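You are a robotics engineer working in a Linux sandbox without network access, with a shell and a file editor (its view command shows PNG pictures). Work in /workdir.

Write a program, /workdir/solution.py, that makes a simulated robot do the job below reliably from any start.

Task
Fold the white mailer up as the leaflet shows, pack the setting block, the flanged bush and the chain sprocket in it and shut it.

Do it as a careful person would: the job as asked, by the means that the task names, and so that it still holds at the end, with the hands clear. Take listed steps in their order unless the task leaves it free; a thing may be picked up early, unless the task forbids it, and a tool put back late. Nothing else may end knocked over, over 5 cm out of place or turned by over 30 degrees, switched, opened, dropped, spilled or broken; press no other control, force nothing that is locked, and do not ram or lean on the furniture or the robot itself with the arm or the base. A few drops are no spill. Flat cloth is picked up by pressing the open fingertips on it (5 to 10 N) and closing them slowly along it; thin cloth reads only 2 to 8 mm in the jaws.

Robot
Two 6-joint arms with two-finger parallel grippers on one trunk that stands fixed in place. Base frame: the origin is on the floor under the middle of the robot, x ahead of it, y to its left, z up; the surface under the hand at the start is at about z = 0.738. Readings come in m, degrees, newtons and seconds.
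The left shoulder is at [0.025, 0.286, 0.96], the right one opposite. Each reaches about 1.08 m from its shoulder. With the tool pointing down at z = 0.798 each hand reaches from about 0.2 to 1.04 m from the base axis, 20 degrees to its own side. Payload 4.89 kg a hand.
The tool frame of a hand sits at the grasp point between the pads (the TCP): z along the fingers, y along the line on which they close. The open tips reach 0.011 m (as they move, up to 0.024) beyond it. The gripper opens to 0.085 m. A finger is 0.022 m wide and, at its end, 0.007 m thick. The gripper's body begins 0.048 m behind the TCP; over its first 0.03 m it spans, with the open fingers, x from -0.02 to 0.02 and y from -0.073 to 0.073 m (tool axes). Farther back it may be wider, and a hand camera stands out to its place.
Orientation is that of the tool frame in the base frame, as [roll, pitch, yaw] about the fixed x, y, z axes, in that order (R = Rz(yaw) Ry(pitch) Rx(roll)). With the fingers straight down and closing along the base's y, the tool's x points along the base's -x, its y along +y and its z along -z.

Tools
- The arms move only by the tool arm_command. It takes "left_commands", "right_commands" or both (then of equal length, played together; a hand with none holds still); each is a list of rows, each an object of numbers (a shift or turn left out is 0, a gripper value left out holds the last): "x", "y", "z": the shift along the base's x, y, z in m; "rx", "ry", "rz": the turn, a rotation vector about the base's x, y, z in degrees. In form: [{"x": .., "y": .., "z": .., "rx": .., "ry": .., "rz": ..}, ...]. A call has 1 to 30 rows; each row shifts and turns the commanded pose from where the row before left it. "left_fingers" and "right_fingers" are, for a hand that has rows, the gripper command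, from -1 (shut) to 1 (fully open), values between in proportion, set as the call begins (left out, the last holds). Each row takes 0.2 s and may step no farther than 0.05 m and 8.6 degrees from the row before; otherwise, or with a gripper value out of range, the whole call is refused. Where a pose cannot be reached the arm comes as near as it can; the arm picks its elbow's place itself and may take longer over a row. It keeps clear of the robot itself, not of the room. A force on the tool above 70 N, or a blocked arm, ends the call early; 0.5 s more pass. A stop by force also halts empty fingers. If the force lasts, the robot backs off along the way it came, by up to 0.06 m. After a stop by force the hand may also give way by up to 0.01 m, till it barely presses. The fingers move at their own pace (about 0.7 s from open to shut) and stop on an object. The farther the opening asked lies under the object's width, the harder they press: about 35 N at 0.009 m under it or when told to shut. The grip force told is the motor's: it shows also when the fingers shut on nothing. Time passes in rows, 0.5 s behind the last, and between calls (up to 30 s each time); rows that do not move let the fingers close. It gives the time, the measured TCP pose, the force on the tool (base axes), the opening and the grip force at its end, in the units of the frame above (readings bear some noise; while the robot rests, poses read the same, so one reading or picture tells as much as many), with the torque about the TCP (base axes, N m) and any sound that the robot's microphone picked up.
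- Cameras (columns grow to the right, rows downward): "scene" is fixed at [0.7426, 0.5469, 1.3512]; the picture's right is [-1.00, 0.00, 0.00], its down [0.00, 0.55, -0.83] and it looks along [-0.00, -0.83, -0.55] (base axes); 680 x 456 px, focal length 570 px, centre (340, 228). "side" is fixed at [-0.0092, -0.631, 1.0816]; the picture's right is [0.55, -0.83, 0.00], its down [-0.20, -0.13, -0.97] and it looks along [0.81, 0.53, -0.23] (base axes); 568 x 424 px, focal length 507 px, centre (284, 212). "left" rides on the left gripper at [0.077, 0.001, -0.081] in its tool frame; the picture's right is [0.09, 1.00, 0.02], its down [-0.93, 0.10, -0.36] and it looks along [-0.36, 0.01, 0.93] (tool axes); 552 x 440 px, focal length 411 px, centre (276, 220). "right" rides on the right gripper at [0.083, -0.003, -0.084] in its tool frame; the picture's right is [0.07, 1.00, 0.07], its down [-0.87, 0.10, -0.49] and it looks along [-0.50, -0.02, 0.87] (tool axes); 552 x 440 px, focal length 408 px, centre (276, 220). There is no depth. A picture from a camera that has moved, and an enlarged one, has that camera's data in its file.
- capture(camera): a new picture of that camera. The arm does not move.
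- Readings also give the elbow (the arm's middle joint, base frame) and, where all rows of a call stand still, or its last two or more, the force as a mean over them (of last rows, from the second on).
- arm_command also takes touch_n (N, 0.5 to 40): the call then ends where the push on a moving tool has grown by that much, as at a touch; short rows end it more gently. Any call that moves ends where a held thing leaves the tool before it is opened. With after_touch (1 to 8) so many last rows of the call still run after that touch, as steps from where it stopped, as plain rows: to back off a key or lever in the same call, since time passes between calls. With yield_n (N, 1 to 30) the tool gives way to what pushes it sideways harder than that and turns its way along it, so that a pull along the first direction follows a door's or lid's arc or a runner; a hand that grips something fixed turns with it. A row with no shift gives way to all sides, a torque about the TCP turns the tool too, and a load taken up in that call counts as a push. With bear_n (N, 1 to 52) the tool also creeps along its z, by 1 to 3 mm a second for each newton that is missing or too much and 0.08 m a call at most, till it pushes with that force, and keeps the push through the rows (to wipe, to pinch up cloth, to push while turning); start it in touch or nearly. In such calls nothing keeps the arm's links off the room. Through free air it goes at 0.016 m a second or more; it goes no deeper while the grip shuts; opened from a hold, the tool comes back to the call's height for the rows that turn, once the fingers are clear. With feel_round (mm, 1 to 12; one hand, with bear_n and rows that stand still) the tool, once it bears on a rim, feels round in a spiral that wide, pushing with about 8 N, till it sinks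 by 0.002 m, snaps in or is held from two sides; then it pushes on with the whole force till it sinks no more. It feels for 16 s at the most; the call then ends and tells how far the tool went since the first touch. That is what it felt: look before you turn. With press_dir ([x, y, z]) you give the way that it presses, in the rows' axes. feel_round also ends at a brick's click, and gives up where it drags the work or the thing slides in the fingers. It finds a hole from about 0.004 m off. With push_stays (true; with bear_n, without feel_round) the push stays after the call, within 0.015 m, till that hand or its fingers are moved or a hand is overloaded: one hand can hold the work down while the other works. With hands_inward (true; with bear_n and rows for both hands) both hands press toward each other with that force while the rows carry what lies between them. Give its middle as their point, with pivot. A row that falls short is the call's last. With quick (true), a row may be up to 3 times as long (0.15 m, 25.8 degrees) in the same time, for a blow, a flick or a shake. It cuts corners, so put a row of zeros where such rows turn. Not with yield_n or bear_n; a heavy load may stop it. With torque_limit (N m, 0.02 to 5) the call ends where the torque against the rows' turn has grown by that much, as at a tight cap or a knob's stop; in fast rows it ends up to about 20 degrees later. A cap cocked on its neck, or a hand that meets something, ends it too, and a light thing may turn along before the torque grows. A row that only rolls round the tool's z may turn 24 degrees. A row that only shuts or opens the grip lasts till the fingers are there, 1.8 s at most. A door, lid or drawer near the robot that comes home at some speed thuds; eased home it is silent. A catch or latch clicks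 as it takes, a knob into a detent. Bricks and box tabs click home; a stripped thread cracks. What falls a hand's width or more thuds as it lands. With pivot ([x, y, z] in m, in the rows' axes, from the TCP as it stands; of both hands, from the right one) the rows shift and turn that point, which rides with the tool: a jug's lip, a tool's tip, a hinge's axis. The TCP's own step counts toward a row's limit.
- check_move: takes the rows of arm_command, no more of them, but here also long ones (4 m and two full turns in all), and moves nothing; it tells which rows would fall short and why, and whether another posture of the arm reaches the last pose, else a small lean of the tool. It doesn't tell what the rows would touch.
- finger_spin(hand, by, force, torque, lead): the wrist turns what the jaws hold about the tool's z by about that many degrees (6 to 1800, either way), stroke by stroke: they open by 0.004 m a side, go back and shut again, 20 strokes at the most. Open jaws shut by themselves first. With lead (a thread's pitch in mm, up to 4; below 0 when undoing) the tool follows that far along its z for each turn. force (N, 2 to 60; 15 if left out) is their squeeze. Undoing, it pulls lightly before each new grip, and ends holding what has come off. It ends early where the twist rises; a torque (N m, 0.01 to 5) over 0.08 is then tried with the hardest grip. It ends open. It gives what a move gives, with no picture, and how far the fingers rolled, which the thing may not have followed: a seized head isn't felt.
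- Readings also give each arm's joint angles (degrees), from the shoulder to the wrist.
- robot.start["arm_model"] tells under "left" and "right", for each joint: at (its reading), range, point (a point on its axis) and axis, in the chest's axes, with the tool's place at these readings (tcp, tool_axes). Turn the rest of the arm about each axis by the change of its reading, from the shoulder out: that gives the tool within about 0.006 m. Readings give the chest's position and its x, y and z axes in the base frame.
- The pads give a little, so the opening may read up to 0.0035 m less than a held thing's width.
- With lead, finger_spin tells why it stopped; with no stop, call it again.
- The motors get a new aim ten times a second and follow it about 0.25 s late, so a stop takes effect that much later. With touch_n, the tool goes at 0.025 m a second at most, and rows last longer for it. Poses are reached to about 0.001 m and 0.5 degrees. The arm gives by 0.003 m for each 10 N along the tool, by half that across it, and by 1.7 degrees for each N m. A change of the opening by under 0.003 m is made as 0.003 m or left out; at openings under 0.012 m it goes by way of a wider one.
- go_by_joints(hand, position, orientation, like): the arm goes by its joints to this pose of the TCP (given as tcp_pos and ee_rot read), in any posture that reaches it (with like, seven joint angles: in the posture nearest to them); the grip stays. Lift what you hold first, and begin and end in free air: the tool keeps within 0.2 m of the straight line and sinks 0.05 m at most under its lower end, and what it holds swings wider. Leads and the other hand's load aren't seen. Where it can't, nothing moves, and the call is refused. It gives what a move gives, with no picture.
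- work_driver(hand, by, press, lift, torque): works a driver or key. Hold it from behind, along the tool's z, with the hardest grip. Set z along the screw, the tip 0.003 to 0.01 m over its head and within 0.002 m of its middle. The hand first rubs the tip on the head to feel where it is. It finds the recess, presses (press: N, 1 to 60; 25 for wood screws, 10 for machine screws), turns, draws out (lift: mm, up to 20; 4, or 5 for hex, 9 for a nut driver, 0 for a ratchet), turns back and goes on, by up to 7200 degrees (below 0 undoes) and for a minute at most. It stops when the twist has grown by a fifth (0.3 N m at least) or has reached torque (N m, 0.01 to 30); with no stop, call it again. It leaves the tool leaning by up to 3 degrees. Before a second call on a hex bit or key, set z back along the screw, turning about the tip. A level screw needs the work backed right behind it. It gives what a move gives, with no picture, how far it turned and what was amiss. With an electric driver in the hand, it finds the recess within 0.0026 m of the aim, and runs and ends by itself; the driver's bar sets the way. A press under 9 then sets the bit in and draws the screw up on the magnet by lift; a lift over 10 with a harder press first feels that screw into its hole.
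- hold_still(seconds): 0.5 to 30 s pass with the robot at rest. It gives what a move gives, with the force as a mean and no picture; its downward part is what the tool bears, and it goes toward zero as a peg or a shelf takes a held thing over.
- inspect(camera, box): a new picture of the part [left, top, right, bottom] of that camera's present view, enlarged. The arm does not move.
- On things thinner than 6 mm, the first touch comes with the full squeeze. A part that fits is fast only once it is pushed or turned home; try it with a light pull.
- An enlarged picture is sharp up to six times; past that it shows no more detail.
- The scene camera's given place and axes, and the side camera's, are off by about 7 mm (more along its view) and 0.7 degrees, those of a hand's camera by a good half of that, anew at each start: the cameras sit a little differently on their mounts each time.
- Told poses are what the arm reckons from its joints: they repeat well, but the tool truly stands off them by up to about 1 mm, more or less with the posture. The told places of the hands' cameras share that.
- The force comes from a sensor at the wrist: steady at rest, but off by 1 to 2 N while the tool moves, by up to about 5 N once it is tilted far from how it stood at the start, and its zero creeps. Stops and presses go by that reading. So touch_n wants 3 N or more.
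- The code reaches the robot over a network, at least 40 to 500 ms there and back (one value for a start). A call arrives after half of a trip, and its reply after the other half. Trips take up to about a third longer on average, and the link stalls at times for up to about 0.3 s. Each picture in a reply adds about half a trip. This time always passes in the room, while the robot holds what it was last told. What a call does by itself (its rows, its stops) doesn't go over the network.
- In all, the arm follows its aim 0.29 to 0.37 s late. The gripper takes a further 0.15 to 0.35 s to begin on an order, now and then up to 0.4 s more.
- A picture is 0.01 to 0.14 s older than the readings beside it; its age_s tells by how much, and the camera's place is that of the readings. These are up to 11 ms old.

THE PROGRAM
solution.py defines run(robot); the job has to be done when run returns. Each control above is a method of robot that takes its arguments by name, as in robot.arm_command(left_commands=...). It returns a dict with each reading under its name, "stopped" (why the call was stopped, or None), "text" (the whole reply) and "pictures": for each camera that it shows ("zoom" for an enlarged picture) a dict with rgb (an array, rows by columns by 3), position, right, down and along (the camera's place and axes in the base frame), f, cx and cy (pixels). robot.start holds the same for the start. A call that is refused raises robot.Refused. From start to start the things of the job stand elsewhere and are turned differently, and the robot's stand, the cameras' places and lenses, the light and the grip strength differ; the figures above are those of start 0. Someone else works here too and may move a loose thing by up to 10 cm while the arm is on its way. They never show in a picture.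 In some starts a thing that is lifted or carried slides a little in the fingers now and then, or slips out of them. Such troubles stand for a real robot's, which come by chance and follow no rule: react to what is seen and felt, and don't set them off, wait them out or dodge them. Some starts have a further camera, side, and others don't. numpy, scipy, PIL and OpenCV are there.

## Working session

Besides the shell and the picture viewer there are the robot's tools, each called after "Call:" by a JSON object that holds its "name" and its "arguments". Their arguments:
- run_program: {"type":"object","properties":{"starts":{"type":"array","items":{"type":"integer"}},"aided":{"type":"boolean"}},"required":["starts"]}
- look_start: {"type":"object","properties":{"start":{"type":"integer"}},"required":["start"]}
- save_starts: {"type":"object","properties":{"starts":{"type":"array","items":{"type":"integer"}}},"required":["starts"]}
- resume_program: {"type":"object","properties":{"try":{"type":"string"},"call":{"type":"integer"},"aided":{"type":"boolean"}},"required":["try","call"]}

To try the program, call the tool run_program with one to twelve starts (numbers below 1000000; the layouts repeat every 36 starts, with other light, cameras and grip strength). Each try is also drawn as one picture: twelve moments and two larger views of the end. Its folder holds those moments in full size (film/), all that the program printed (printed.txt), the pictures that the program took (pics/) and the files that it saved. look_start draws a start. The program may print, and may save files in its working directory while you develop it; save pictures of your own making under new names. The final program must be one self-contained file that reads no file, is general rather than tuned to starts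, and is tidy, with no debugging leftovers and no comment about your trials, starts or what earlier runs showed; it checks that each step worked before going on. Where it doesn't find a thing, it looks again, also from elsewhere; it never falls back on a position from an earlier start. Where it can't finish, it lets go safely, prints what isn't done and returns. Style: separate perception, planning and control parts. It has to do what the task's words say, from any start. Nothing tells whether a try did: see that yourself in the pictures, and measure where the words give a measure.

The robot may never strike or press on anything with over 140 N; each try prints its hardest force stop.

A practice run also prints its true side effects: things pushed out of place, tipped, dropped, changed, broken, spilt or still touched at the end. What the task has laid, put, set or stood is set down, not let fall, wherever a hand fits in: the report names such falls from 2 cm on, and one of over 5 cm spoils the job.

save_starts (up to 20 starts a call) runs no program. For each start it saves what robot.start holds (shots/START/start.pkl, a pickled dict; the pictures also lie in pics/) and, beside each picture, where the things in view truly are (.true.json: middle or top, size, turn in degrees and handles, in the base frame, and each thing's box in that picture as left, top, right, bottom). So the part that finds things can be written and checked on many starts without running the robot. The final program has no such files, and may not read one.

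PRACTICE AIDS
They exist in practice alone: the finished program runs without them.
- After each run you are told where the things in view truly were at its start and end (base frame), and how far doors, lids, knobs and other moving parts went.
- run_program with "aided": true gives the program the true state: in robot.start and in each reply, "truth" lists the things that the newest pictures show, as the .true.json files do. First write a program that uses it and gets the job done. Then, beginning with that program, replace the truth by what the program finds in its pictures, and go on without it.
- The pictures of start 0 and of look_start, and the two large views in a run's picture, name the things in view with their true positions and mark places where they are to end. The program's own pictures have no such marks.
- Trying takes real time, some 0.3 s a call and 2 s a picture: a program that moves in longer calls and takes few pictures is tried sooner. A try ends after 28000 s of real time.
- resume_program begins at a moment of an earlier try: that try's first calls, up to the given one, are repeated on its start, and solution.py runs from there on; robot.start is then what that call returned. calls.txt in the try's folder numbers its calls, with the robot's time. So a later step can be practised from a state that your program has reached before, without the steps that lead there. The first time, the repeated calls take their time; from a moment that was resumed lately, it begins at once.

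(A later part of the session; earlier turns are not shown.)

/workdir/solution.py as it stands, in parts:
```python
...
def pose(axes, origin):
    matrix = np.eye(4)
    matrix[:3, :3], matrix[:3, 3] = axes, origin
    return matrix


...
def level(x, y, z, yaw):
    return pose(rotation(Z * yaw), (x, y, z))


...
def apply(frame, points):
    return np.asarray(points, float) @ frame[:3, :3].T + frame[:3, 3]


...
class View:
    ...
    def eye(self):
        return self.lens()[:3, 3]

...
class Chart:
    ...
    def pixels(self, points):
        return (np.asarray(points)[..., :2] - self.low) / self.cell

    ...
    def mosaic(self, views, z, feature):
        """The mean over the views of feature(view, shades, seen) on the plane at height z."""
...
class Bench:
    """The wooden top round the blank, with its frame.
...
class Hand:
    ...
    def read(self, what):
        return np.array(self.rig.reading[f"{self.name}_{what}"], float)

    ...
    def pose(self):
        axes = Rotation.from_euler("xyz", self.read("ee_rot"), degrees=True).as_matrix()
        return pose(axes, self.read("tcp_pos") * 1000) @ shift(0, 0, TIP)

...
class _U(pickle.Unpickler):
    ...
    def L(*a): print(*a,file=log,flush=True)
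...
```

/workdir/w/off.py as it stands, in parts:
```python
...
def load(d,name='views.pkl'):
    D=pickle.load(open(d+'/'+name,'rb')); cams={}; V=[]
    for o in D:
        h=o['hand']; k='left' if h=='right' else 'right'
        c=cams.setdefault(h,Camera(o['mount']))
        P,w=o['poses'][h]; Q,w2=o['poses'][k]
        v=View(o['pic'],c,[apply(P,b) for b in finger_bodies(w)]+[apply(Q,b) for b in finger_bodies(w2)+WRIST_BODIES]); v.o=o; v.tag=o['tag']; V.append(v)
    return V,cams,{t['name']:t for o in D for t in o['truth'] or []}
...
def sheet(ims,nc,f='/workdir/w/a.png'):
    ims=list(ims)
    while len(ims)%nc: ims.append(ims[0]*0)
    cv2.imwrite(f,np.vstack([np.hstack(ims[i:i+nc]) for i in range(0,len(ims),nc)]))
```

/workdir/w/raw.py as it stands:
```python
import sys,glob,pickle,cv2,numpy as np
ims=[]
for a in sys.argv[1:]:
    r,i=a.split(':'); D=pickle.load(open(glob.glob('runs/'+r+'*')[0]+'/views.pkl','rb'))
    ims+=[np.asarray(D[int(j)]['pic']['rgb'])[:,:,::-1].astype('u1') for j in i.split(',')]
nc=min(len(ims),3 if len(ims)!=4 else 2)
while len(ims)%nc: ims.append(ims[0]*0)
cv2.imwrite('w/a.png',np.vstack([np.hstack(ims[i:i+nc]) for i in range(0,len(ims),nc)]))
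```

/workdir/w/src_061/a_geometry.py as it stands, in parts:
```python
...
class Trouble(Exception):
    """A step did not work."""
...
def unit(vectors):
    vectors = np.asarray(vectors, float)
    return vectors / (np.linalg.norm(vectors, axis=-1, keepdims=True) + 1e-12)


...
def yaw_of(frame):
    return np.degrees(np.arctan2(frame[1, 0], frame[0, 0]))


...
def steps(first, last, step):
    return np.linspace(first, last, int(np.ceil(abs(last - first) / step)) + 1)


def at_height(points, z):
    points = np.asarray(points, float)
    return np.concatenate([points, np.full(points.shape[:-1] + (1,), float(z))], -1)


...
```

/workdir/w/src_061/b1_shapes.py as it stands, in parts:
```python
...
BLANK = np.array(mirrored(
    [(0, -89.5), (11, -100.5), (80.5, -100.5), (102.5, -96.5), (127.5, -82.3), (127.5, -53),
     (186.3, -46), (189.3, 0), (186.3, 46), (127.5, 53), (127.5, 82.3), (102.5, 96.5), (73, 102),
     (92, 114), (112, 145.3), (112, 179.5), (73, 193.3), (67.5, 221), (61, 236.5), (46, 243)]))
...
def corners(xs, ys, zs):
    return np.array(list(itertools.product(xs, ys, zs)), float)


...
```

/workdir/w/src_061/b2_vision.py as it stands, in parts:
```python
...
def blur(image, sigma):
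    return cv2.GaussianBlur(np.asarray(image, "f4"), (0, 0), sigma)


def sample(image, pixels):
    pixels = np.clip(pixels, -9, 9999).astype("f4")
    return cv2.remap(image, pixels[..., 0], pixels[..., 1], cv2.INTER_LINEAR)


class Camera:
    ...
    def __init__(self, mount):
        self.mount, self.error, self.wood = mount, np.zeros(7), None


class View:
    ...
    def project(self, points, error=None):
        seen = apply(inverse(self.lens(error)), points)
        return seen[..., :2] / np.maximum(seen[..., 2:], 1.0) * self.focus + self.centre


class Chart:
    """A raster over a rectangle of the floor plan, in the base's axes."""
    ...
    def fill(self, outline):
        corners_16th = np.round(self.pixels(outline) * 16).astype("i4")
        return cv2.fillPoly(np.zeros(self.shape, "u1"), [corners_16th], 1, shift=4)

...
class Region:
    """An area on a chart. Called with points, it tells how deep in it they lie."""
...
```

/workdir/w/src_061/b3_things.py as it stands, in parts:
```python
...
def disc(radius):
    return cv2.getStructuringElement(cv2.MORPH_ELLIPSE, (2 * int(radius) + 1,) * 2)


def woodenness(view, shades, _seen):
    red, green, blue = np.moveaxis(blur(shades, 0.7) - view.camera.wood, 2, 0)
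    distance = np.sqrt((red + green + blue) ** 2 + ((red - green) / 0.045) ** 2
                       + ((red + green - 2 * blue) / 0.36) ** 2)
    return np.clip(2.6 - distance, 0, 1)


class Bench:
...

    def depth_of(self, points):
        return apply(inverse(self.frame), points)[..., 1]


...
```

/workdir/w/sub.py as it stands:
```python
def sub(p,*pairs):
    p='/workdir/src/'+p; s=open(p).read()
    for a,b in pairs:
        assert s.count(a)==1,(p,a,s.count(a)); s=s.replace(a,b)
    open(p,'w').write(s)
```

```bash
cd /workdir && cp w/solution_061.py solution.py && grep -v '^   ' runs/062_start94/log.txt | cut -c1-200; cat > w/b1.py <<'EOF'
exec(open('/workdir/w/off.py').read())
import re
def survey(d):
    V,cams,T=load(d); V=V[:10]; L=open(d+'/log.txt').read().split('\n')
    k=[i for i,l in enumerate(L) if l.startswith('CAL True')][1]
    e=[eval(x) for x in re.findall(r'\[[^\]]*\]',L[k])]
    cams['left'].error,cams['right'].error=map(np.array,e)
    m=re.search(r'\[([^\]]*)\] (\S+)',L[k-1]); F=level(*map(float,m[1].split()),float(m[2]))@pose(np.eye(3)*float(L[k].split()[-1]),(0,0,0))
    b=[re.search(r'\[([^\]]*)\] (\S+)',l) for l in L if l.startswith('BENCH')]
    return V,F,(float(b[0][1].split()[0]),float(b[0][2])) if b else None
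if __name__=='__main__':
    V,F,_=survey(glob.glob('runs/'+sys.argv[1]+'*')[0]); B=Bench(V,F); c=B.chart; z=F[2,3]; ims=[]
    for vs in (V[:5],V[5:]):
        ims.append((np.exp(c.mosaic(vs,z,lambda v,s,k:s)[0])-10).clip(0,255)[...,::-1].astype('u1').copy())
        ims.append(cv2.cvtColor((c.mosaic(vs,z,woodenness)[0][...,0]*255).astype('u1'),cv2.COLOR_GRAY2BGR))
    for im in ims: cv2.line(im,*[tuple(map(int,p)) for p in c.pixels(apply(B.frame,[(-900,0,0),(900,0,0)]))],(0,0,255))
    sheet(ims,4)
EOF
python w/b1.py 062; cp w/a.png w/b.png; python w/raw.py 062:0,1,2,3,4,5,6,7,8
```

```text
STEP survey call 0
SEE #9 call 24 agr 0.99 [781.2  45.  747.2] -4.3 err [-0.7 -0.2 -1.3] -0.3
CAL True [-0.86, 0.21, 10.84, 0.11, -0.41, -0.01, -0.04] [3.39, 0.32, 2.49, -0.21, -0.13, 0.6, -0.06] 1.0027
SEE #9 call 28 agr 0.99 [781.3  45.1 747.9] -4.3 err [-0.7 -0.1 -0.6] -0.3
CAL True [-0.51, 0.44, 10.44, 0.1, -0.43, -0.02, -0.04] [4.17, -0.17, 2.23, -0.31, -0.19, 0.61, -0.09] 1.0023
PART #9 chain sprocket True 0.68 [ 910.5 -100.5  747.9] 0 1.04 err [-3.5  0.5]
PART #9 flanged bush True 0.48 [631.5 412.5 747.9] 0 0.96 err [-1.5  0.5]
PART #9 setting block True 0.29 [742.5 462.  747.9] 160 0.96 err [-0.5 -1. ]
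PART #10 chain sprocket True 0.88 [ 911.  -101.   747.9] 0 1.08 err [-3.  0.]
PART #11 flanged bush True 0.8 [632.5 412.5 747.9] 0 0.92 err [-0.5  0.5]
PART #12 setting block True 0.54 [741.5 462.5 747.9] 156 0.92 err [-1.5 -0.5]
BENCH [357.    0.  747.9] -0.3
```

View /workdir/w/b.png

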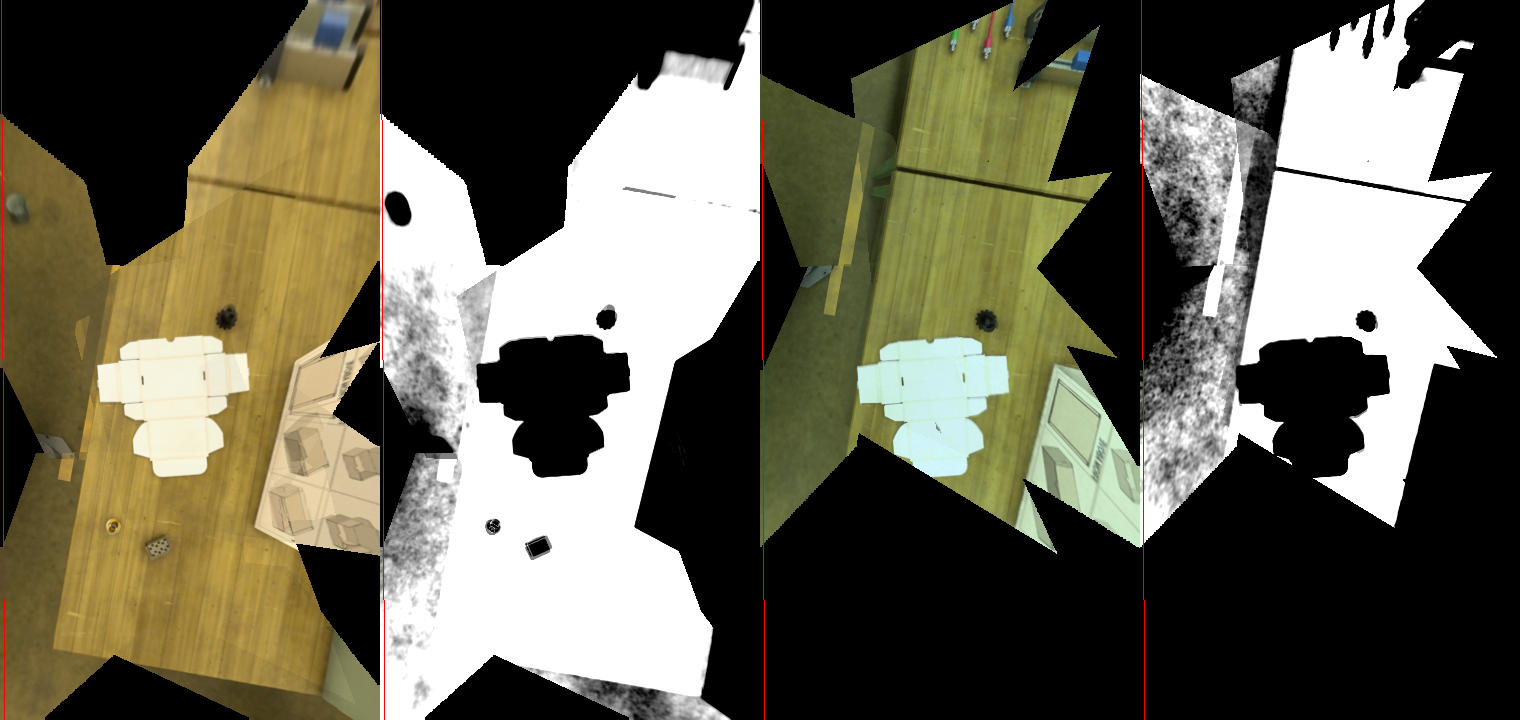

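View /workdir/w/a.png

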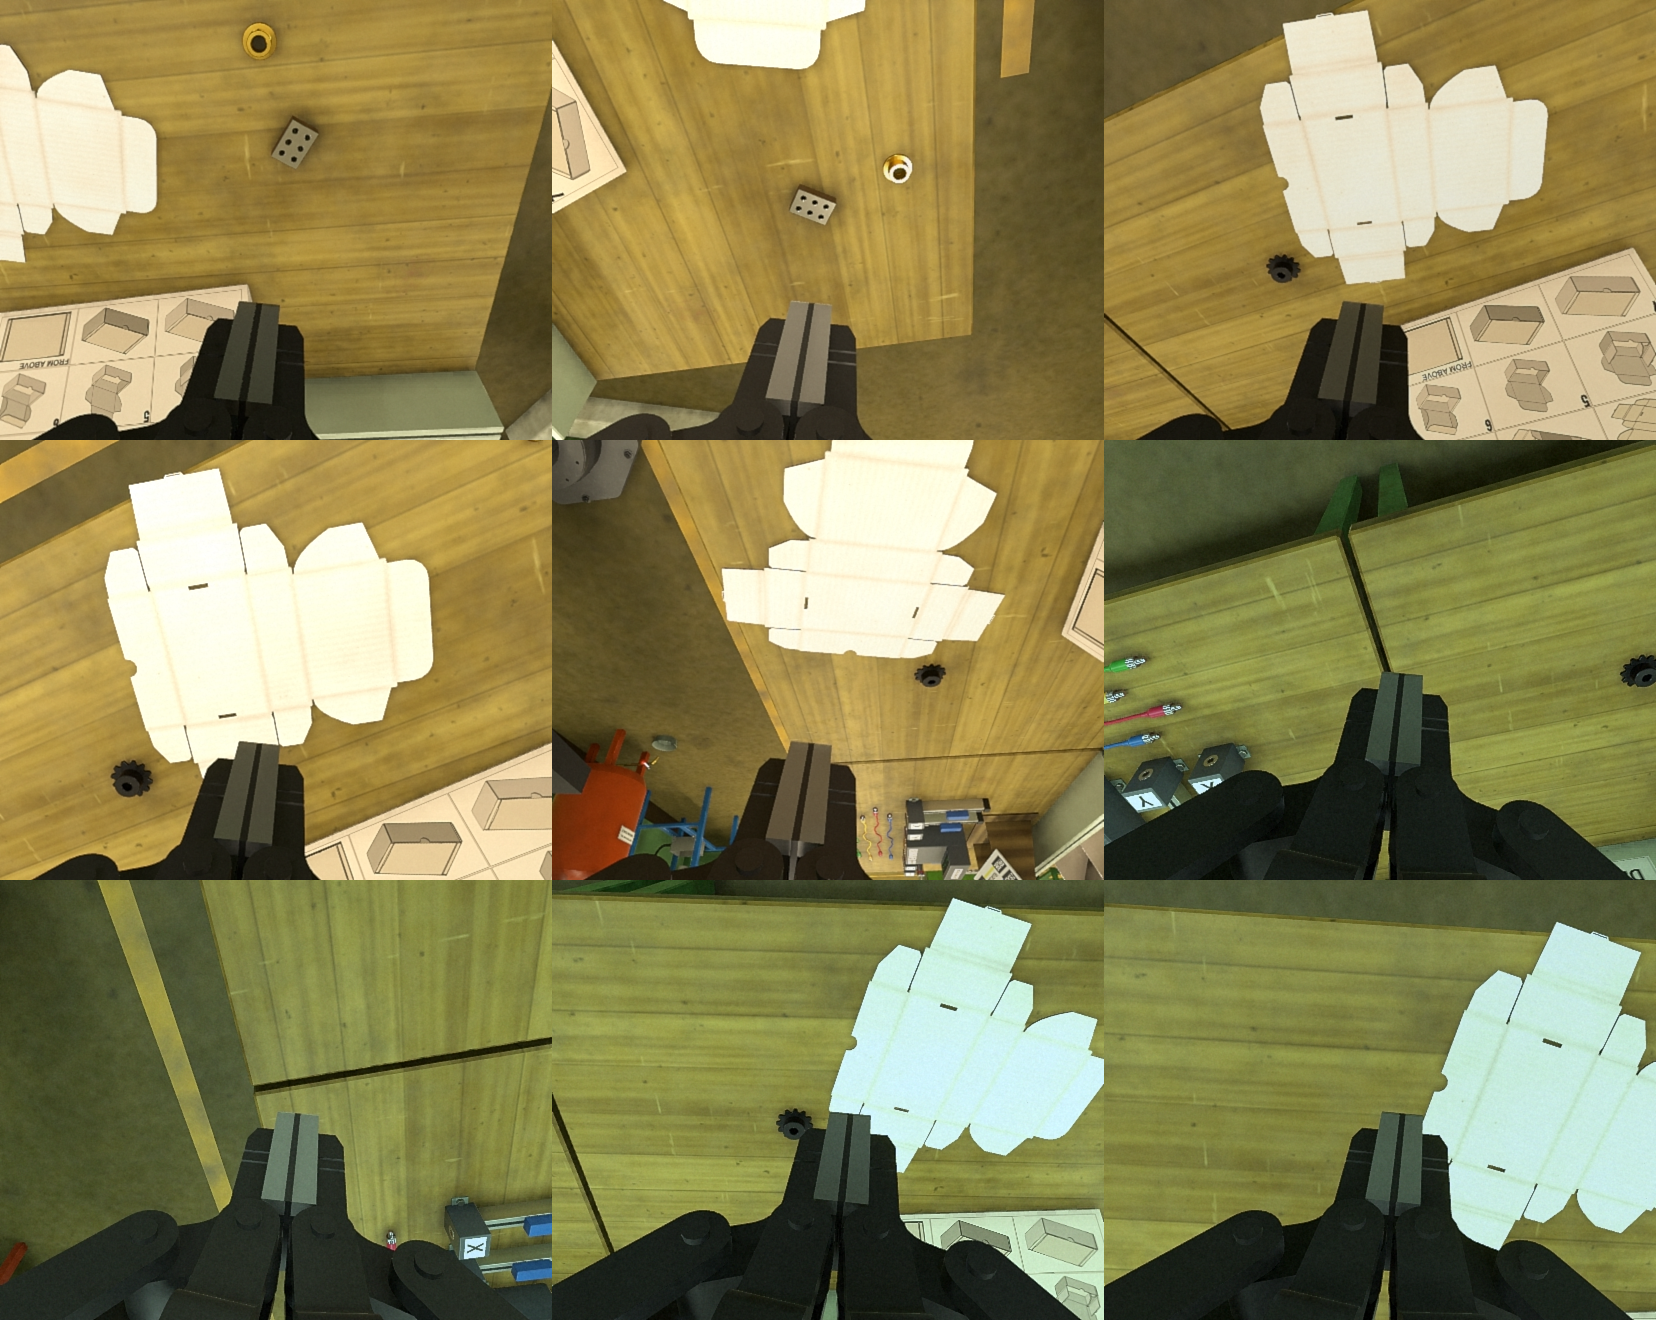

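Call:
{"name": "save_starts", "arguments": {"starts": [200,201,202,203,204,205,206,207,208,209,210,211,212,213,214,215,216,217,218,219]}}

```text
shots/200: start.pkl, pics/000_scene.true.json, pics/000_right.true.json, pics/000_left.true.json, pics/000_side.true.json
shots/201: start.pkl, pics/000_scene.true.json, pics/000_right.true.json, pics/000_left.true.json, pics/000_side.true.json
shots/202: start.pkl, pics/000_scene.true.json, pics/000_right.true.json, pics/000_left.true.json, pics/000_side.true.json
shots/203: start.pkl, pics/000_scene.true.json, pics/000_right.true.json, pics/000_left.true.json, pics/000_side.true.json
shots/204: start.pkl, pics/000_scene.true.json, pics/000_right.true.json, pics/000_left.true.json, pics/000_side.true.json
shots/205: start.pkl, pics/000_scene.true.json, pics/000_right.true.json, pics/000_left.true.json, pics/000_side.true.json
shots/206: start.pkl, pics/000_scene.true.json, pics/000_right.true.json, pics/000_left.true.json, pics/000_side.true.json
shots/207: start.pkl, pics/000_scene.true.json, pics/000_right.true.json, pics/000_left.true.json, pics/000_side.true.json
shots/208: start.pkl, pics/000_scene.true.json, pics/000_right.true.json, pics/000_left.true.json, pics/000_side.true.json
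shots/209: start.pkl, pics/000_scene.true.json, pics/000_right.true.json, pics/000_left.true.json, pics/000_side.true.json
shots/210: start.pkl, pics/000_scene.true.json, pics/000_right.true.json, pics/000_left.true.json, pics/000_side.true.json
shots/211: start.pkl, pics/000_scene.true.json, pics/000_right.true.json, pics/000_left.true.json, pics/000_side.true.json
shots/212: start.pkl, pics/000_scene.true.json, pics/000_right.true.json, pics/000_left.true.json, pics/000_side.true.json
shots/213: start.pkl, pics/000_scene.true.json, pics/000_right.true.json, pics/000_left.true.json, pics/000_side.true.json
shots/214: start.pkl, pics/000_scene.true.json, pics/000_right.true.json, pics/000_left.true.json, pics/000_side.true.json
shots/215: start.pkl, pics/000_scene.true.json, pics/000_right.true.json, pics/000_left.true.json, pics/000_side.true.json
shots/216: start.pkl, pics/000_scene.true.json, pics/000_right.true.json, pics/000_left.true.json, pics/000_side.true.json
shots/217: start.pkl, pics/000_scene.true.json, pics/000_right.true.json, pics/000_left.true.json, pics/000_side.true.json
shots/218: start.pkl, pics/000_scene.true.json, pics/000_right.true.json, pics/000_left.true.json, pics/000_side.true.json
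shots/219: start.pkl, pics/000_scene.true.json, pics/000_right.true.json, pics/000_left.true.json, pics/000_side.true.json
```

```bash
cd /workdir && cat > w/b2.py <<'EOF'
__name__='x'
exec(open('/workdir/w/b1.py').read())
M=np.array([[1,1,1],[1/.045,-1/.045,0],[1/.36,1/.36,-2/.36]])
for d in [d for p in sys.argv[1:] for d in sorted(glob.glob('runs/'+p+'*'))]:
    V,F,b=survey(d)
    if '94' in d: b=(590,9.5)
    B=level(b[0],0,F[2,3],b[1]-90); s=d[5:]
    for vs in (V[:5],V[5:]):
        R=[]
        for ys in (range(20,200,4),range(-200,-20,4)):
            P=apply(B,corners(range(-450,451,4),ys,[0]))[None]; Q=[]
            for v in vs:
                u=v.project(P); Q.append(sample(blur(v.shades,1.5),u)[sample(v.clear,u)>.99])
            Q=np.vstack(Q)@M.T; m=np.median(Q,0)
            for _ in range(3): k=np.linalg.norm(Q-m,axis=1)<2; m=np.median(Q[k],0)
            R.append((m,Q[k].std(0)))
        s+=' | '+' '.join('%.1f'%x for x in R[1][0]-R[0][0])+' w'+'/'.join('%d'%(100*x) for x in R[0][1])+' f'+'/'.join('%d'%(100*x) for x in R[1][1])
    print(s,b)
EOF
python w/b2.py 059 060 062
```

```text
059_start49 | -1.5 -6.1 0.6 w26/41/19 f53/25/40 | -1.6 -5.4 0.3 w21/29/13 f44/20/31 (618.0, 3.8)
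059_start50 | -2.1 -6.0 0.6 w23/34/13 f42/23/18 | -1.8 -6.6 0.5 w28/37/18 f47/29/28 (586.1, 2.7)
059_start51 | -1.5 -3.3 -1.0 w26/25/26 f47/31/24 | -2.0 -3.7 -0.5 w25/28/26 f37/26/25 (596.4, -9.8)
059_start52 | -0.9 -2.1 -1.7 w25/26/21 f44/29/27 | -1.2 -2.3 -1.5 w29/26/22 f47/27/22 (603.8, -8.4)
059_start53 | -1.3 -0.7 -2.6 w24/24/41 f59/24/23 | -1.4 -1.4 -3.2 w21/24/43 f41/25/18 (577.2, -1.0)
059_start54 | -1.7 -4.2 -0.5 w26/32/19 f31/25/21 | -1.6 -5.0 -1.1 w26/30/17 f42/22/21 (633.1, 14.7)
059_start55 | -1.2 -2.0 -2.4 w22/28/34 f36/26/21 | -0.9 -2.2 -2.6 w21/28/34 f46/27/18 (597.0, 5.3)
059_start56 | -1.2 -4.0 -0.1 w24/26/22 f45/24/30 | -0.9 -4.0 -0.7 w25/20/18 f38/18/20 (635.9, 11.6)
059_start57 | -3.6 2.4 1.8 w17/20/9 f40/34/28 | -1.1 -3.9 -0.1 w31/30/13 f49/24/20 (586.9, -3.8)
059_start58 | -1.2 -1.9 -0.8 w25/32/22 f49/27/20 | -0.9 -2.0 -1.1 w21/25/20 f36/18/20 (602.9, 10.1)
059_start59 | -1.9 -2.6 -1.4 w38/32/25 f43/27/20 | -1.4 -2.5 -1.6 w40/27/19 f48/21/19 (598.9, 10.9)
059_start60 | -1.3 -5.7 0.4 w23/33/14 f48/19/37 | -1.2 -6.1 0.3 w22/36/13 f39/21/26 (618.3, 8.0)
060_start52 | -0.9 -2.1 -1.7 w25/26/21 f44/29/26 | -1.1 -2.3 -1.5 w29/26/22 f47/27/21 (603.7, -8.4)
060_start61 | -1.4 -6.8 -2.3 w20/33/32 f45/28/25 | -1.2 -6.4 -2.2 w21/31/26 f44/25/25 (601.4, 10.4)
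060_start62 | -0.8 -5.1 -2.3 w25/31/27 f45/22/24 | -1.1 -5.4 -1.8 w24/30/24 f36/24/24 (634.7, -11.0)
060_start63 | -1.3 -6.0 -1.5 w23/41/27 f46/28/34 | -1.3 -6.2 -1.2 w27/39/19 f40/25/22 (625.3, 1.8)
060_start64 | -1.8 -3.8 -2.0 w22/38/33 f48/26/24 | -2.4 -4.2 -2.0 w25/35/36 f52/28/26 (599.5, -10.8)
060_start65 | -2.0 -8.5 -1.6 w21/39/25 f39/22/25 | -2.4 -8.5 -1.0 w23/35/21 f42/19/21 (615.1, -14.3)
060_start66 | -1.8 -3.3 -1.9 w21/23/26 f39/19/21 | -1.5 -3.9 -2.2 w31/27/23 f37/22/25 (594.7, 14.6)
060_start67 | -1.5 -6.1 -1.2 w29/33/23 f51/27/30 | -1.4 -6.7 -0.6 w28/38/22 f49/26/25 (585.9, -1.4)
060_start68 | -1.3 -3.3 -2.9 w26/34/49 f54/30/33 | -1.2 -3.0 -3.4 w25/25/41 f42/21/25 (621.7, 9.5)
060_start69 | -1.8 -4.9 -0.8 w26/37/30 f49/27/31 | -1.7 -5.4 -1.3 w28/35/31 f35/23/29 (615.2, 9.9)
060_start70 | -1.3 -6.6 -4.0 w23/36/51 f47/25/34 | -1.5 -6.4 -2.6 w32/30/32 f43/25/31 (594.5, -7.6)
060_start71 | -1.3 -1.4 0.6 w23/27/17 f45/30/28 | -1.5 -1.9 0.9 w26/29/18 f40/35/24 (576.5, -6.0)
062_start94 | -1.4 -0.8 -0.4 w30/22/33 f37/24/24 | -1.2 -1.1 -0.8 w21/23/26 f42/27/23 (590, 9.5)
```

```bash
cd /workdir && cat > /tmp/e.py <<'EOF'
exec(open('w/sub.py').read())
s=open('src/b3_things.py').read()
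old=s[s.index('def woodenness'):s.index('    def depth_of')]
sub('b3_things.py',(old,'''def tones(shades):
    """Brightness and two hues, scaled so that the wood varies alike in all three."""
    return shades @ np.array([(1, 1, 1), (22.2, -22.2, 0), (2.8, 2.8, -5.6)]).T


def woodenness(view, shades, _seen):
    off, floor = (tones(other - view.camera.wood)
                  for other in (blur(shades, 0.7), view.camera.floor))
    short_of_floor = (0.6 * floor - off) @ unit(floor)
    return np.clip(np.minimum(2.6 - np.linalg.norm(off, axis=2), 0.5 + short_of_floor), 0, 1)


def rise_to_wood(view, shades, _seen):
    """How sharply something darker gives way to wood, going away from the robot."""
    return np.gradient(np.clip(shades[..., 0] - view.camera.wood[0], -0.45, -0.05), axis=1)


class Bench:
    """The wooden top round the blank, with its frame.

    `room` tells how far points are from where the top ends or something large stands on it,
    `bare` how far from anything that is neither wood nor the blank.
    """

    def __init__(self, views, blank):
        self.chart = chart = Chart((350, -900), (1300, 900), 2.5)
        z = blank[2, 3]
        card = chart.fill(apply(blank, at_height(BLANK, 0)))
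        covered = cv2.dilate(card, disc(4)) > 0
        ring = (cv2.dilate(card, disc(24)) > 0) & ~covered
        sights = {camera: chart.mosaic([view for view in views if view.camera is camera], z,
                                       lambda view, shades, seen: shades)
                  for camera in {view.camera for view in views}}
        for camera, (shades, seen) in sights.items():
            camera.wood = np.median(shades[ring & seen], 0)
        self.frame = self.front_edge(views, covered, z)
        depth = self.depth_of(at_height(chart.places, z))
        for camera, (shades, seen) in sights.items():
            camera.floor = np.median(shades[(depth < -10) & seen], 0)
        wood = ((chart.mosaic(views, z, woodenness)[0][..., 0] > 0.52) | covered) & (depth > 0)
        wood = cv2.morphologyEx(wood.astype("u1"), cv2.MORPH_OPEN, disc(3))
        top = cv2.morphologyEx(wood, cv2.MORPH_CLOSE, disc(2))
        outlines, _ = cv2.findContours(top, cv2.RETR_EXTERNAL, cv2.CHAIN_APPROX_SIMPLE)
        top = cv2.drawContours(top * 0, [max(outlines, key=cv2.contourArea)], 0, 1, cv2.FILLED)
        self.room = Region(chart, cv2.morphologyEx(top, cv2.MORPH_CLOSE, disc(20)))
        self.bare = Region(chart, top & wood)

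    def front_edge(self, views, covered, z):
        """The line on which the views agree; marks on the floor lie elsewhere in each of them."""
        rises = sum(self.chart.mosaic([view], z, rise_to_wood)[0][..., 0] for view in views)
        rises, lines = blur(rises * ~covered, 0.8), []
        xs, ys = np.meshgrid(np.arange(400.0, 900.0), np.arange(-550.0, 551.0, 5.0))
        for yaw in steps(-30, 30, 0.1):
            places = np.stack([xs - ys * np.tan(np.radians(yaw)), ys], -1)
            support = sample(rises, self.chart.pixels(places)).mean(0)
            lines.append((support.max(), xs[0, np.argmax(support)], yaw))
        support, x, yaw = max(lines)
        self.lines = lines
        if support < 0.08:
            raise Trouble("the bench's front edge is not seen")
        return level(x, 0, z, yaw - 90)

'''))
sub('b2_vision.py',('''        self.mount, self.error, self.wood = mount, np.zeros(7), None
''','''        self.mount, self.error = mount, np.zeros(7)
        self.wood = self.floor = None  # their shades, as this camera shows them
'''))
EOF
python /tmp/e.py; cat > w/b3.py <<'EOF'
__name__='x'
exec(open('/workdir/w/b1.py').read())
ims=[]
for d in [d for p in sys.argv[1:] for d in sorted(glob.glob('runs/'+p+'*'))]:
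    V,F,b=survey(d); t=time.time(); B=Bench(V,F); t=time.time()-t; x,yaw=B.frame[0,3],yaw_of(B.frame)+90
    Ls=getattr(B,'lines',[(0,0,99)])
    print(d[5:],'%.0f %.1f  d %.1f %.1f  sup %.3f rival %.3f  %.1fs'%(x,yaw,x-b[0],yaw-b[1],max(Ls)[0],max(l[0] for l in Ls if abs(l[1]-x)>25 or abs(l[2]-yaw)>3),t))
    c=B.chart; im=(np.exp(c.mosaic(V,F[2,3],lambda v,s,k:s)[0])-10).clip(0,255)[...,::-1].astype('u1').copy()
    for R,l,col in ((B.room,0,(0,0,255)),(B.bare,38,(255,255,0))): cv2.drawContours(im,cv2.findContours((R.depth>l).astype('u1'),1,2)[0],-1,col,2)
    im=cv2.resize(im,None,fx=.5,fy=.5,interpolation=cv2.INTER_AREA); cv2.putText(im,d.split('start')[1],(4,22),0,0.7,(0,255,255),2); ims.append(im)
sheet(ims,min(9,len(ims)))
EOF
python w/b3.py 059 060 062
```

```text
059_start49 618 3.9  d 0.0 0.1  sup 0.449 rival 0.107  1.2s
059_start50 586 2.7  d -0.1 0.0  sup 0.350 rival 0.075  1.2s
059_start51 598 -9.8  d 1.6 0.0  sup 0.406 rival 0.099  1.6s
059_start52 606 -8.4  d 2.2 -0.0  sup 0.323 rival 0.082  1.5s
059_start53 579 -1.0  d 1.8 0.0  sup 0.288 rival 0.071  1.4s
059_start54 634 14.8  d 0.9 0.1  sup 0.379 rival 0.095  1.3s
059_start55 598 5.3  d 1.0 0.0  sup 0.311 rival 0.091  1.2s
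059_start56 637 11.6  d 1.1 -0.0  sup 0.393 rival 0.088  1.2s
059_start57 587 -3.8  d 0.1 -0.0  sup 0.176 rival 0.054  1.2s
059_start58 605 10.1  d 2.1 -0.0  sup 0.258 rival 0.093  1.2s
059_start59 600 10.8  d 1.1 -0.1  sup 0.269 rival 0.082  1.2s
059_start60 618 8.0  d -0.3 0.0  sup 0.483 rival 0.092  1.3s
060_start52 605 -8.5  d 1.3 -0.1  sup 0.320 rival 0.083  1.2s
060_start61 601 10.4  d -0.4 0.0  sup 0.286 rival 0.086  1.3s
060_start62 635 -11.0  d 0.3 0.0  sup 0.414 rival 0.095  1.2s
060_start63 626 1.7  d 0.7 -0.1  sup 0.478 rival 0.108  1.3s
060_start64 600 -10.8  d 0.5 0.0  sup 0.470 rival 0.101  1.3s
060_start65 614 -14.3  d -1.1 0.0  sup 0.339 rival 0.088  1.2s
060_start66 596 14.6  d 1.3 -0.0  sup 0.376 rival 0.095  1.2s
060_start67 585 -1.4  d -0.9 -0.0  sup 0.246 rival 0.070  1.2s
060_start68 622 9.6  d 0.3 0.1  sup 0.380 rival 0.091  1.2s
060_start69 616 9.9  d 0.8 0.0  sup 0.355 rival 0.089  1.2s
060_start70 594 -7.6  d -0.5 0.0  sup 0.324 rival 0.082  1.2s
060_start71 579 -6.1  d 2.5 -0.1  sup 0.194 rival 0.047  1.2s
062_start94 605 10.0  d 248.0 10.3  sup 0.257 rival 0.091  1.2s
```

View /workdir/w/a.png

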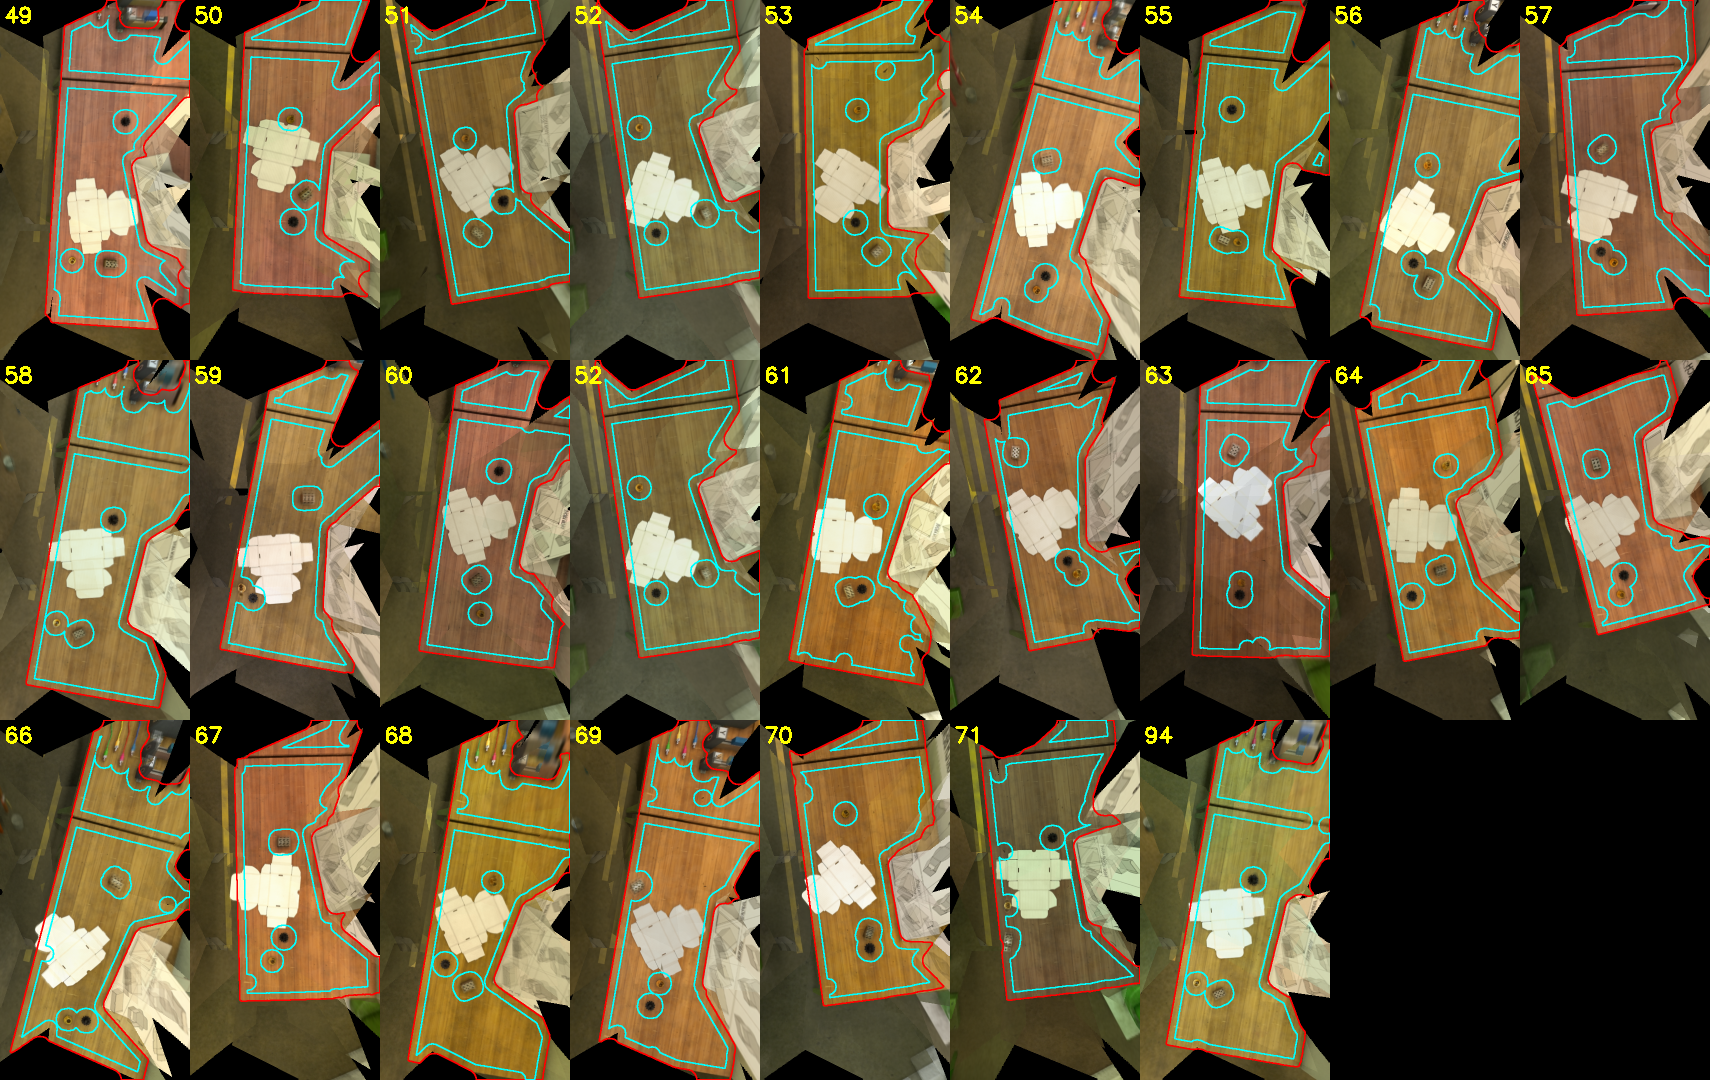

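Call:
{"name": "save_starts", "arguments": {"starts": [220,221,222,223,224,225,226,227,228,229,230,231,232,233,234,235,236,237,238,239]}}

```text
shots/220: start.pkl, pics/000_scene.true.json, pics/000_right.true.json, pics/000_left.true.json, pics/000_side.true.json
shots/221: start.pkl, pics/000_scene.true.json, pics/000_right.true.json, pics/000_left.true.json, pics/000_side.true.json
shots/222: start.pkl, pics/000_scene.true.json, pics/000_right.true.json, pics/000_left.true.json, pics/000_side.true.json
shots/223: start.pkl, pics/000_scene.true.json, pics/000_right.true.json, pics/000_left.true.json, pics/000_side.true.json
shots/224: start.pkl, pics/000_scene.true.json, pics/000_right.true.json, pics/000_left.true.json, pics/000_side.true.json
shots/225: start.pkl, pics/000_scene.true.json, pics/000_right.true.json, pics/000_left.true.json, pics/000_side.true.json
shots/226: start.pkl, pics/000_scene.true.json, pics/000_right.true.json, pics/000_left.true.json, pics/000_side.true.json
shots/227: start.pkl, pics/000_scene.true.json, pics/000_right.true.json, pics/000_left.true.json, pics/000_side.true.json
shots/228: start.pkl, pics/000_scene.true.json, pics/000_right.true.json, pics/000_left.true.json, pics/000_side.true.json
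shots/229: start.pkl, pics/000_scene.true.json, pics/000_right.true.json, pics/000_left.true.json, pics/000_side.true.json
shots/230: start.pkl, pics/000_scene.true.json, pics/000_right.true.json, pics/000_left.true.json, pics/000_side.true.json
shots/231: start.pkl, pics/000_scene.true.json, pics/000_right.true.json, pics/000_left.true.json, pics/000_side.true.json
shots/232: start.pkl, pics/000_scene.true.json, pics/000_right.true.json, pics/000_left.true.json, pics/000_side.true.json
shots/233: start.pkl, pics/000_scene.true.json, pics/000_right.true.json, pics/000_left.true.json, pics/000_side.true.json
shots/234: start.pkl, pics/000_scene.true.json, pics/000_right.true.json, pics/000_left.true.json, pics/000_side.true.json
shots/235: start.pkl, pics/000_scene.true.json, pics/000_right.true.json, pics/000_left.true.json, pics/000_side.true.json
shots/236: start.pkl, pics/000_scene.true.json, pics/000_right.true.json, pics/000_left.true.json, pics/000_side.true.json
shots/237: start.pkl, pics/000_scene.true.json, pics/000_right.true.json, pics/000_left.true.json, pics/000_side.true.json
shots/238: start.pkl, pics/000_scene.true.json, pics/000_right.true.json, pics/000_left.true.json, pics/000_side.true.json
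shots/239: start.pkl, pics/000_scene.true.json, pics/000_right.true.json, pics/000_left.true.json, pics/000_side.true.json
```

Call:
{"name": "save_starts", "arguments": {"starts": [240,241,242,243,244,245,246,247,248,249,250,251,252,253,254,255,256,257,258,259]}}

```text
shots/240: start.pkl, pics/000_scene.true.json, pics/000_right.true.json, pics/000_left.true.json, pics/000_side.true.json
shots/241: start.pkl, pics/000_scene.true.json, pics/000_right.true.json, pics/000_left.true.json, pics/000_side.true.json
shots/242: start.pkl, pics/000_scene.true.json, pics/000_right.true.json, pics/000_left.true.json, pics/000_side.true.json
shots/243: start.pkl, pics/000_scene.true.json, pics/000_right.true.json, pics/000_left.true.json, pics/000_side.true.json
shots/244: start.pkl, pics/000_scene.true.json, pics/000_right.true.json, pics/000_left.true.json, pics/000_side.true.json
shots/245: start.pkl, pics/000_scene.true.json, pics/000_right.true.json, pics/000_left.true.json, pics/000_side.true.json
shots/246: start.pkl, pics/000_scene.true.json, pics/000_right.true.json, pics/000_left.true.json, pics/000_side.true.json
shots/247: start.pkl, pics/000_scene.true.json, pics/000_right.true.json, pics/000_left.true.json, pics/000_side.true.json
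shots/248: start.pkl, pics/000_scene.true.json, pics/000_right.true.json, pics/000_left.true.json, pics/000_side.true.json
shots/249: start.pkl, pics/000_scene.true.json, pics/000_right.true.json, pics/000_left.true.json, pics/000_side.true.json
shots/250: start.pkl, pics/000_scene.true.json, pics/000_right.true.json, pics/000_left.true.json, pics/000_side.true.json
shots/251: start.pkl, pics/000_scene.true.json, pics/000_right.true.json, pics/000_left.true.json, pics/000_side.true.json
shots/252: start.pkl, pics/000_scene.true.json, pics/000_right.true.json, pics/000_left.true.json, pics/000_side.true.json
shots/253: start.pkl, pics/000_scene.true.json, pics/000_right.true.json, pics/000_left.true.json, pics/000_side.true.json
shots/254: start.pkl, pics/000_scene.true.json, pics/000_right.true.json, pics/000_left.true.json, pics/000_side.true.json
shots/255: start.pkl, pics/000_scene.true.json, pics/000_right.true.json, pics/000_left.true.json, pics/000_side.true.json
shots/256: start.pkl, pics/000_scene.true.json, pics/000_right.true.json, pics/000_left.true.json, pics/000_side.true.json
shots/257: start.pkl, pics/000_scene.true.json, pics/000_right.true.json, pics/000_left.true.json, pics/000_side.true.json
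shots/258: start.pkl, pics/000_scene.true.json, pics/000_right.true.json, pics/000_left.true.json, pics/000_side.true.json
shots/259: start.pkl, pics/000_scene.true.json, pics/000_right.true.json, pics/000_left.true.json, pics/000_side.true.json
```

Call:
{"name": "save_starts", "arguments": {"starts": [260,261,262,263,264,265,266,267,268,269,270,271,272,273,274,275,276,277,278,279]}}

```text
shots/260: start.pkl, pics/000_scene.true.json, pics/000_right.true.json, pics/000_left.true.json, pics/000_side.true.json
shots/261: start.pkl, pics/000_scene.true.json, pics/000_right.true.json, pics/000_left.true.json, pics/000_side.true.json
shots/262: start.pkl, pics/000_scene.true.json, pics/000_right.true.json, pics/000_left.true.json, pics/000_side.true.json
shots/263: start.pkl, pics/000_scene.true.json, pics/000_right.true.json, pics/000_left.true.json, pics/000_side.true.json
shots/264: start.pkl, pics/000_scene.true.json, pics/000_right.true.json, pics/000_left.true.json, pics/000_side.true.json
shots/265: start.pkl, pics/000_scene.true.json, pics/000_right.true.json, pics/000_left.true.json, pics/000_side.true.json
shots/266: start.pkl, pics/000_scene.true.json, pics/000_right.true.json, pics/000_left.true.json, pics/000_side.true.json
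shots/267: start.pkl, pics/000_scene.true.json, pics/000_right.true.json, pics/000_left.true.json, pics/000_side.true.json
shots/268: start.pkl, pics/000_scene.true.json, pics/000_right.true.json, pics/000_left.true.json, pics/000_side.true.json
shots/269: start.pkl, pics/000_scene.true.json, pics/000_right.true.json, pics/000_left.true.json, pics/000_side.true.json
shots/270: start.pkl, pics/000_scene.true.json, pics/000_right.true.json, pics/000_left.true.json, pics/000_side.true.json
shots/271: start.pkl, pics/000_scene.true.json, pics/000_right.true.json, pics/000_left.true.json, pics/000_side.true.json
shots/272: start.pkl, pics/000_scene.true.json, pics/000_right.true.json, pics/000_left.true.json, pics/000_side.true.json
shots/273: start.pkl, pics/000_scene.true.json, pics/000_right.true.json, pics/000_left.true.json, pics/000_side.true.json
shots/274: start.pkl, pics/000_scene.true.json, pics/000_right.true.json, pics/000_left.true.json, pics/000_side.true.json
shots/275: start.pkl, pics/000_scene.true.json, pics/000_right.true.json, pics/000_left.true.json, pics/000_side.true.json
shots/276: start.pkl, pics/000_scene.true.json, pics/000_right.true.json, pics/000_left.true.json, pics/000_side.true.json
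shots/277: start.pkl, pics/000_scene.true.json, pics/000_right.true.json, pics/000_left.true.json, pics/000_side.true.json
shots/278: start.pkl, pics/000_scene.true.json, pics/000_right.true.json, pics/000_left.true.json, pics/000_side.true.json
shots/279: start.pkl, pics/000_scene.true.json, pics/000_right.true.json, pics/000_left.true.json, pics/000_side.true.json
```

Call:
{"name": "save_starts", "arguments": {"starts": [280,281,282,283,284,285,286,287,288,289,290,291,292,293,294,295,296,297,298,299]}}

```text
shots/280: start.pkl, pics/000_scene.true.json, pics/000_right.true.json, pics/000_left.true.json, pics/000_side.true.json
shots/281: start.pkl, pics/000_scene.true.json, pics/000_right.true.json, pics/000_left.true.json, pics/000_side.true.json
shots/282: start.pkl, pics/000_scene.true.json, pics/000_right.true.json, pics/000_left.true.json, pics/000_side.true.json
shots/283: start.pkl, pics/000_scene.true.json, pics/000_right.true.json, pics/000_left.true.json, pics/000_side.true.json
shots/284: start.pkl, pics/000_scene.true.json, pics/000_right.true.json, pics/000_left.true.json, pics/000_side.true.json
shots/285: start.pkl, pics/000_scene.true.json, pics/000_right.true.json, pics/000_left.true.json, pics/000_side.true.json
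shots/286: start.pkl, pics/000_scene.true.json, pics/000_right.true.json, pics/000_left.true.json, pics/000_side.true.json
shots/287: start.pkl, pics/000_scene.true.json, pics/000_right.true.json, pics/000_left.true.json, pics/000_side.true.json
shots/288: start.pkl, pics/000_scene.true.json, pics/000_right.true.json, pics/000_left.true.json, pics/000_side.true.json
shots/289: start.pkl, pics/000_scene.true.json, pics/000_right.true.json, pics/000_left.true.json, pics/000_side.true.json
shots/290: start.pkl, pics/000_scene.true.json, pics/000_right.true.json, pics/000_left.true.json, pics/000_side.true.json
shots/291: start.pkl, pics/000_scene.true.json, pics/000_right.true.json, pics/000_left.true.json, pics/000_side.true.json
shots/292: start.pkl, pics/000_scene.true.json, pics/000_right.true.json, pics/000_left.true.json, pics/000_side.true.json
shots/293: start.pkl, pics/000_scene.true.json, pics/000_right.true.json, pics/000_left.true.json, pics/000_side.true.json
shots/294: start.pkl, pics/000_scene.true.json, pics/000_right.true.json, pics/000_left.true.json, pics/000_side.true.json
shots/295: start.pkl, pics/000_scene.true.json, pics/000_right.true.json, pics/000_left.true.json, pics/000_side.true.json
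shots/296: start.pkl, pics/000_scene.true.json, pics/000_right.true.json, pics/000_left.true.json, pics/000_side.true.json
shots/297: start.pkl, pics/000_scene.true.json, pics/000_right.true.json, pics/000_left.true.json, pics/000_side.true.json
shots/298: start.pkl, pics/000_scene.true.json, pics/000_right.true.json, pics/000_left.true.json, pics/000_side.true.json
shots/299: start.pkl, pics/000_scene.true.json, pics/000_right.true.json, pics/000_left.true.json, pics/000_side.true.json
```

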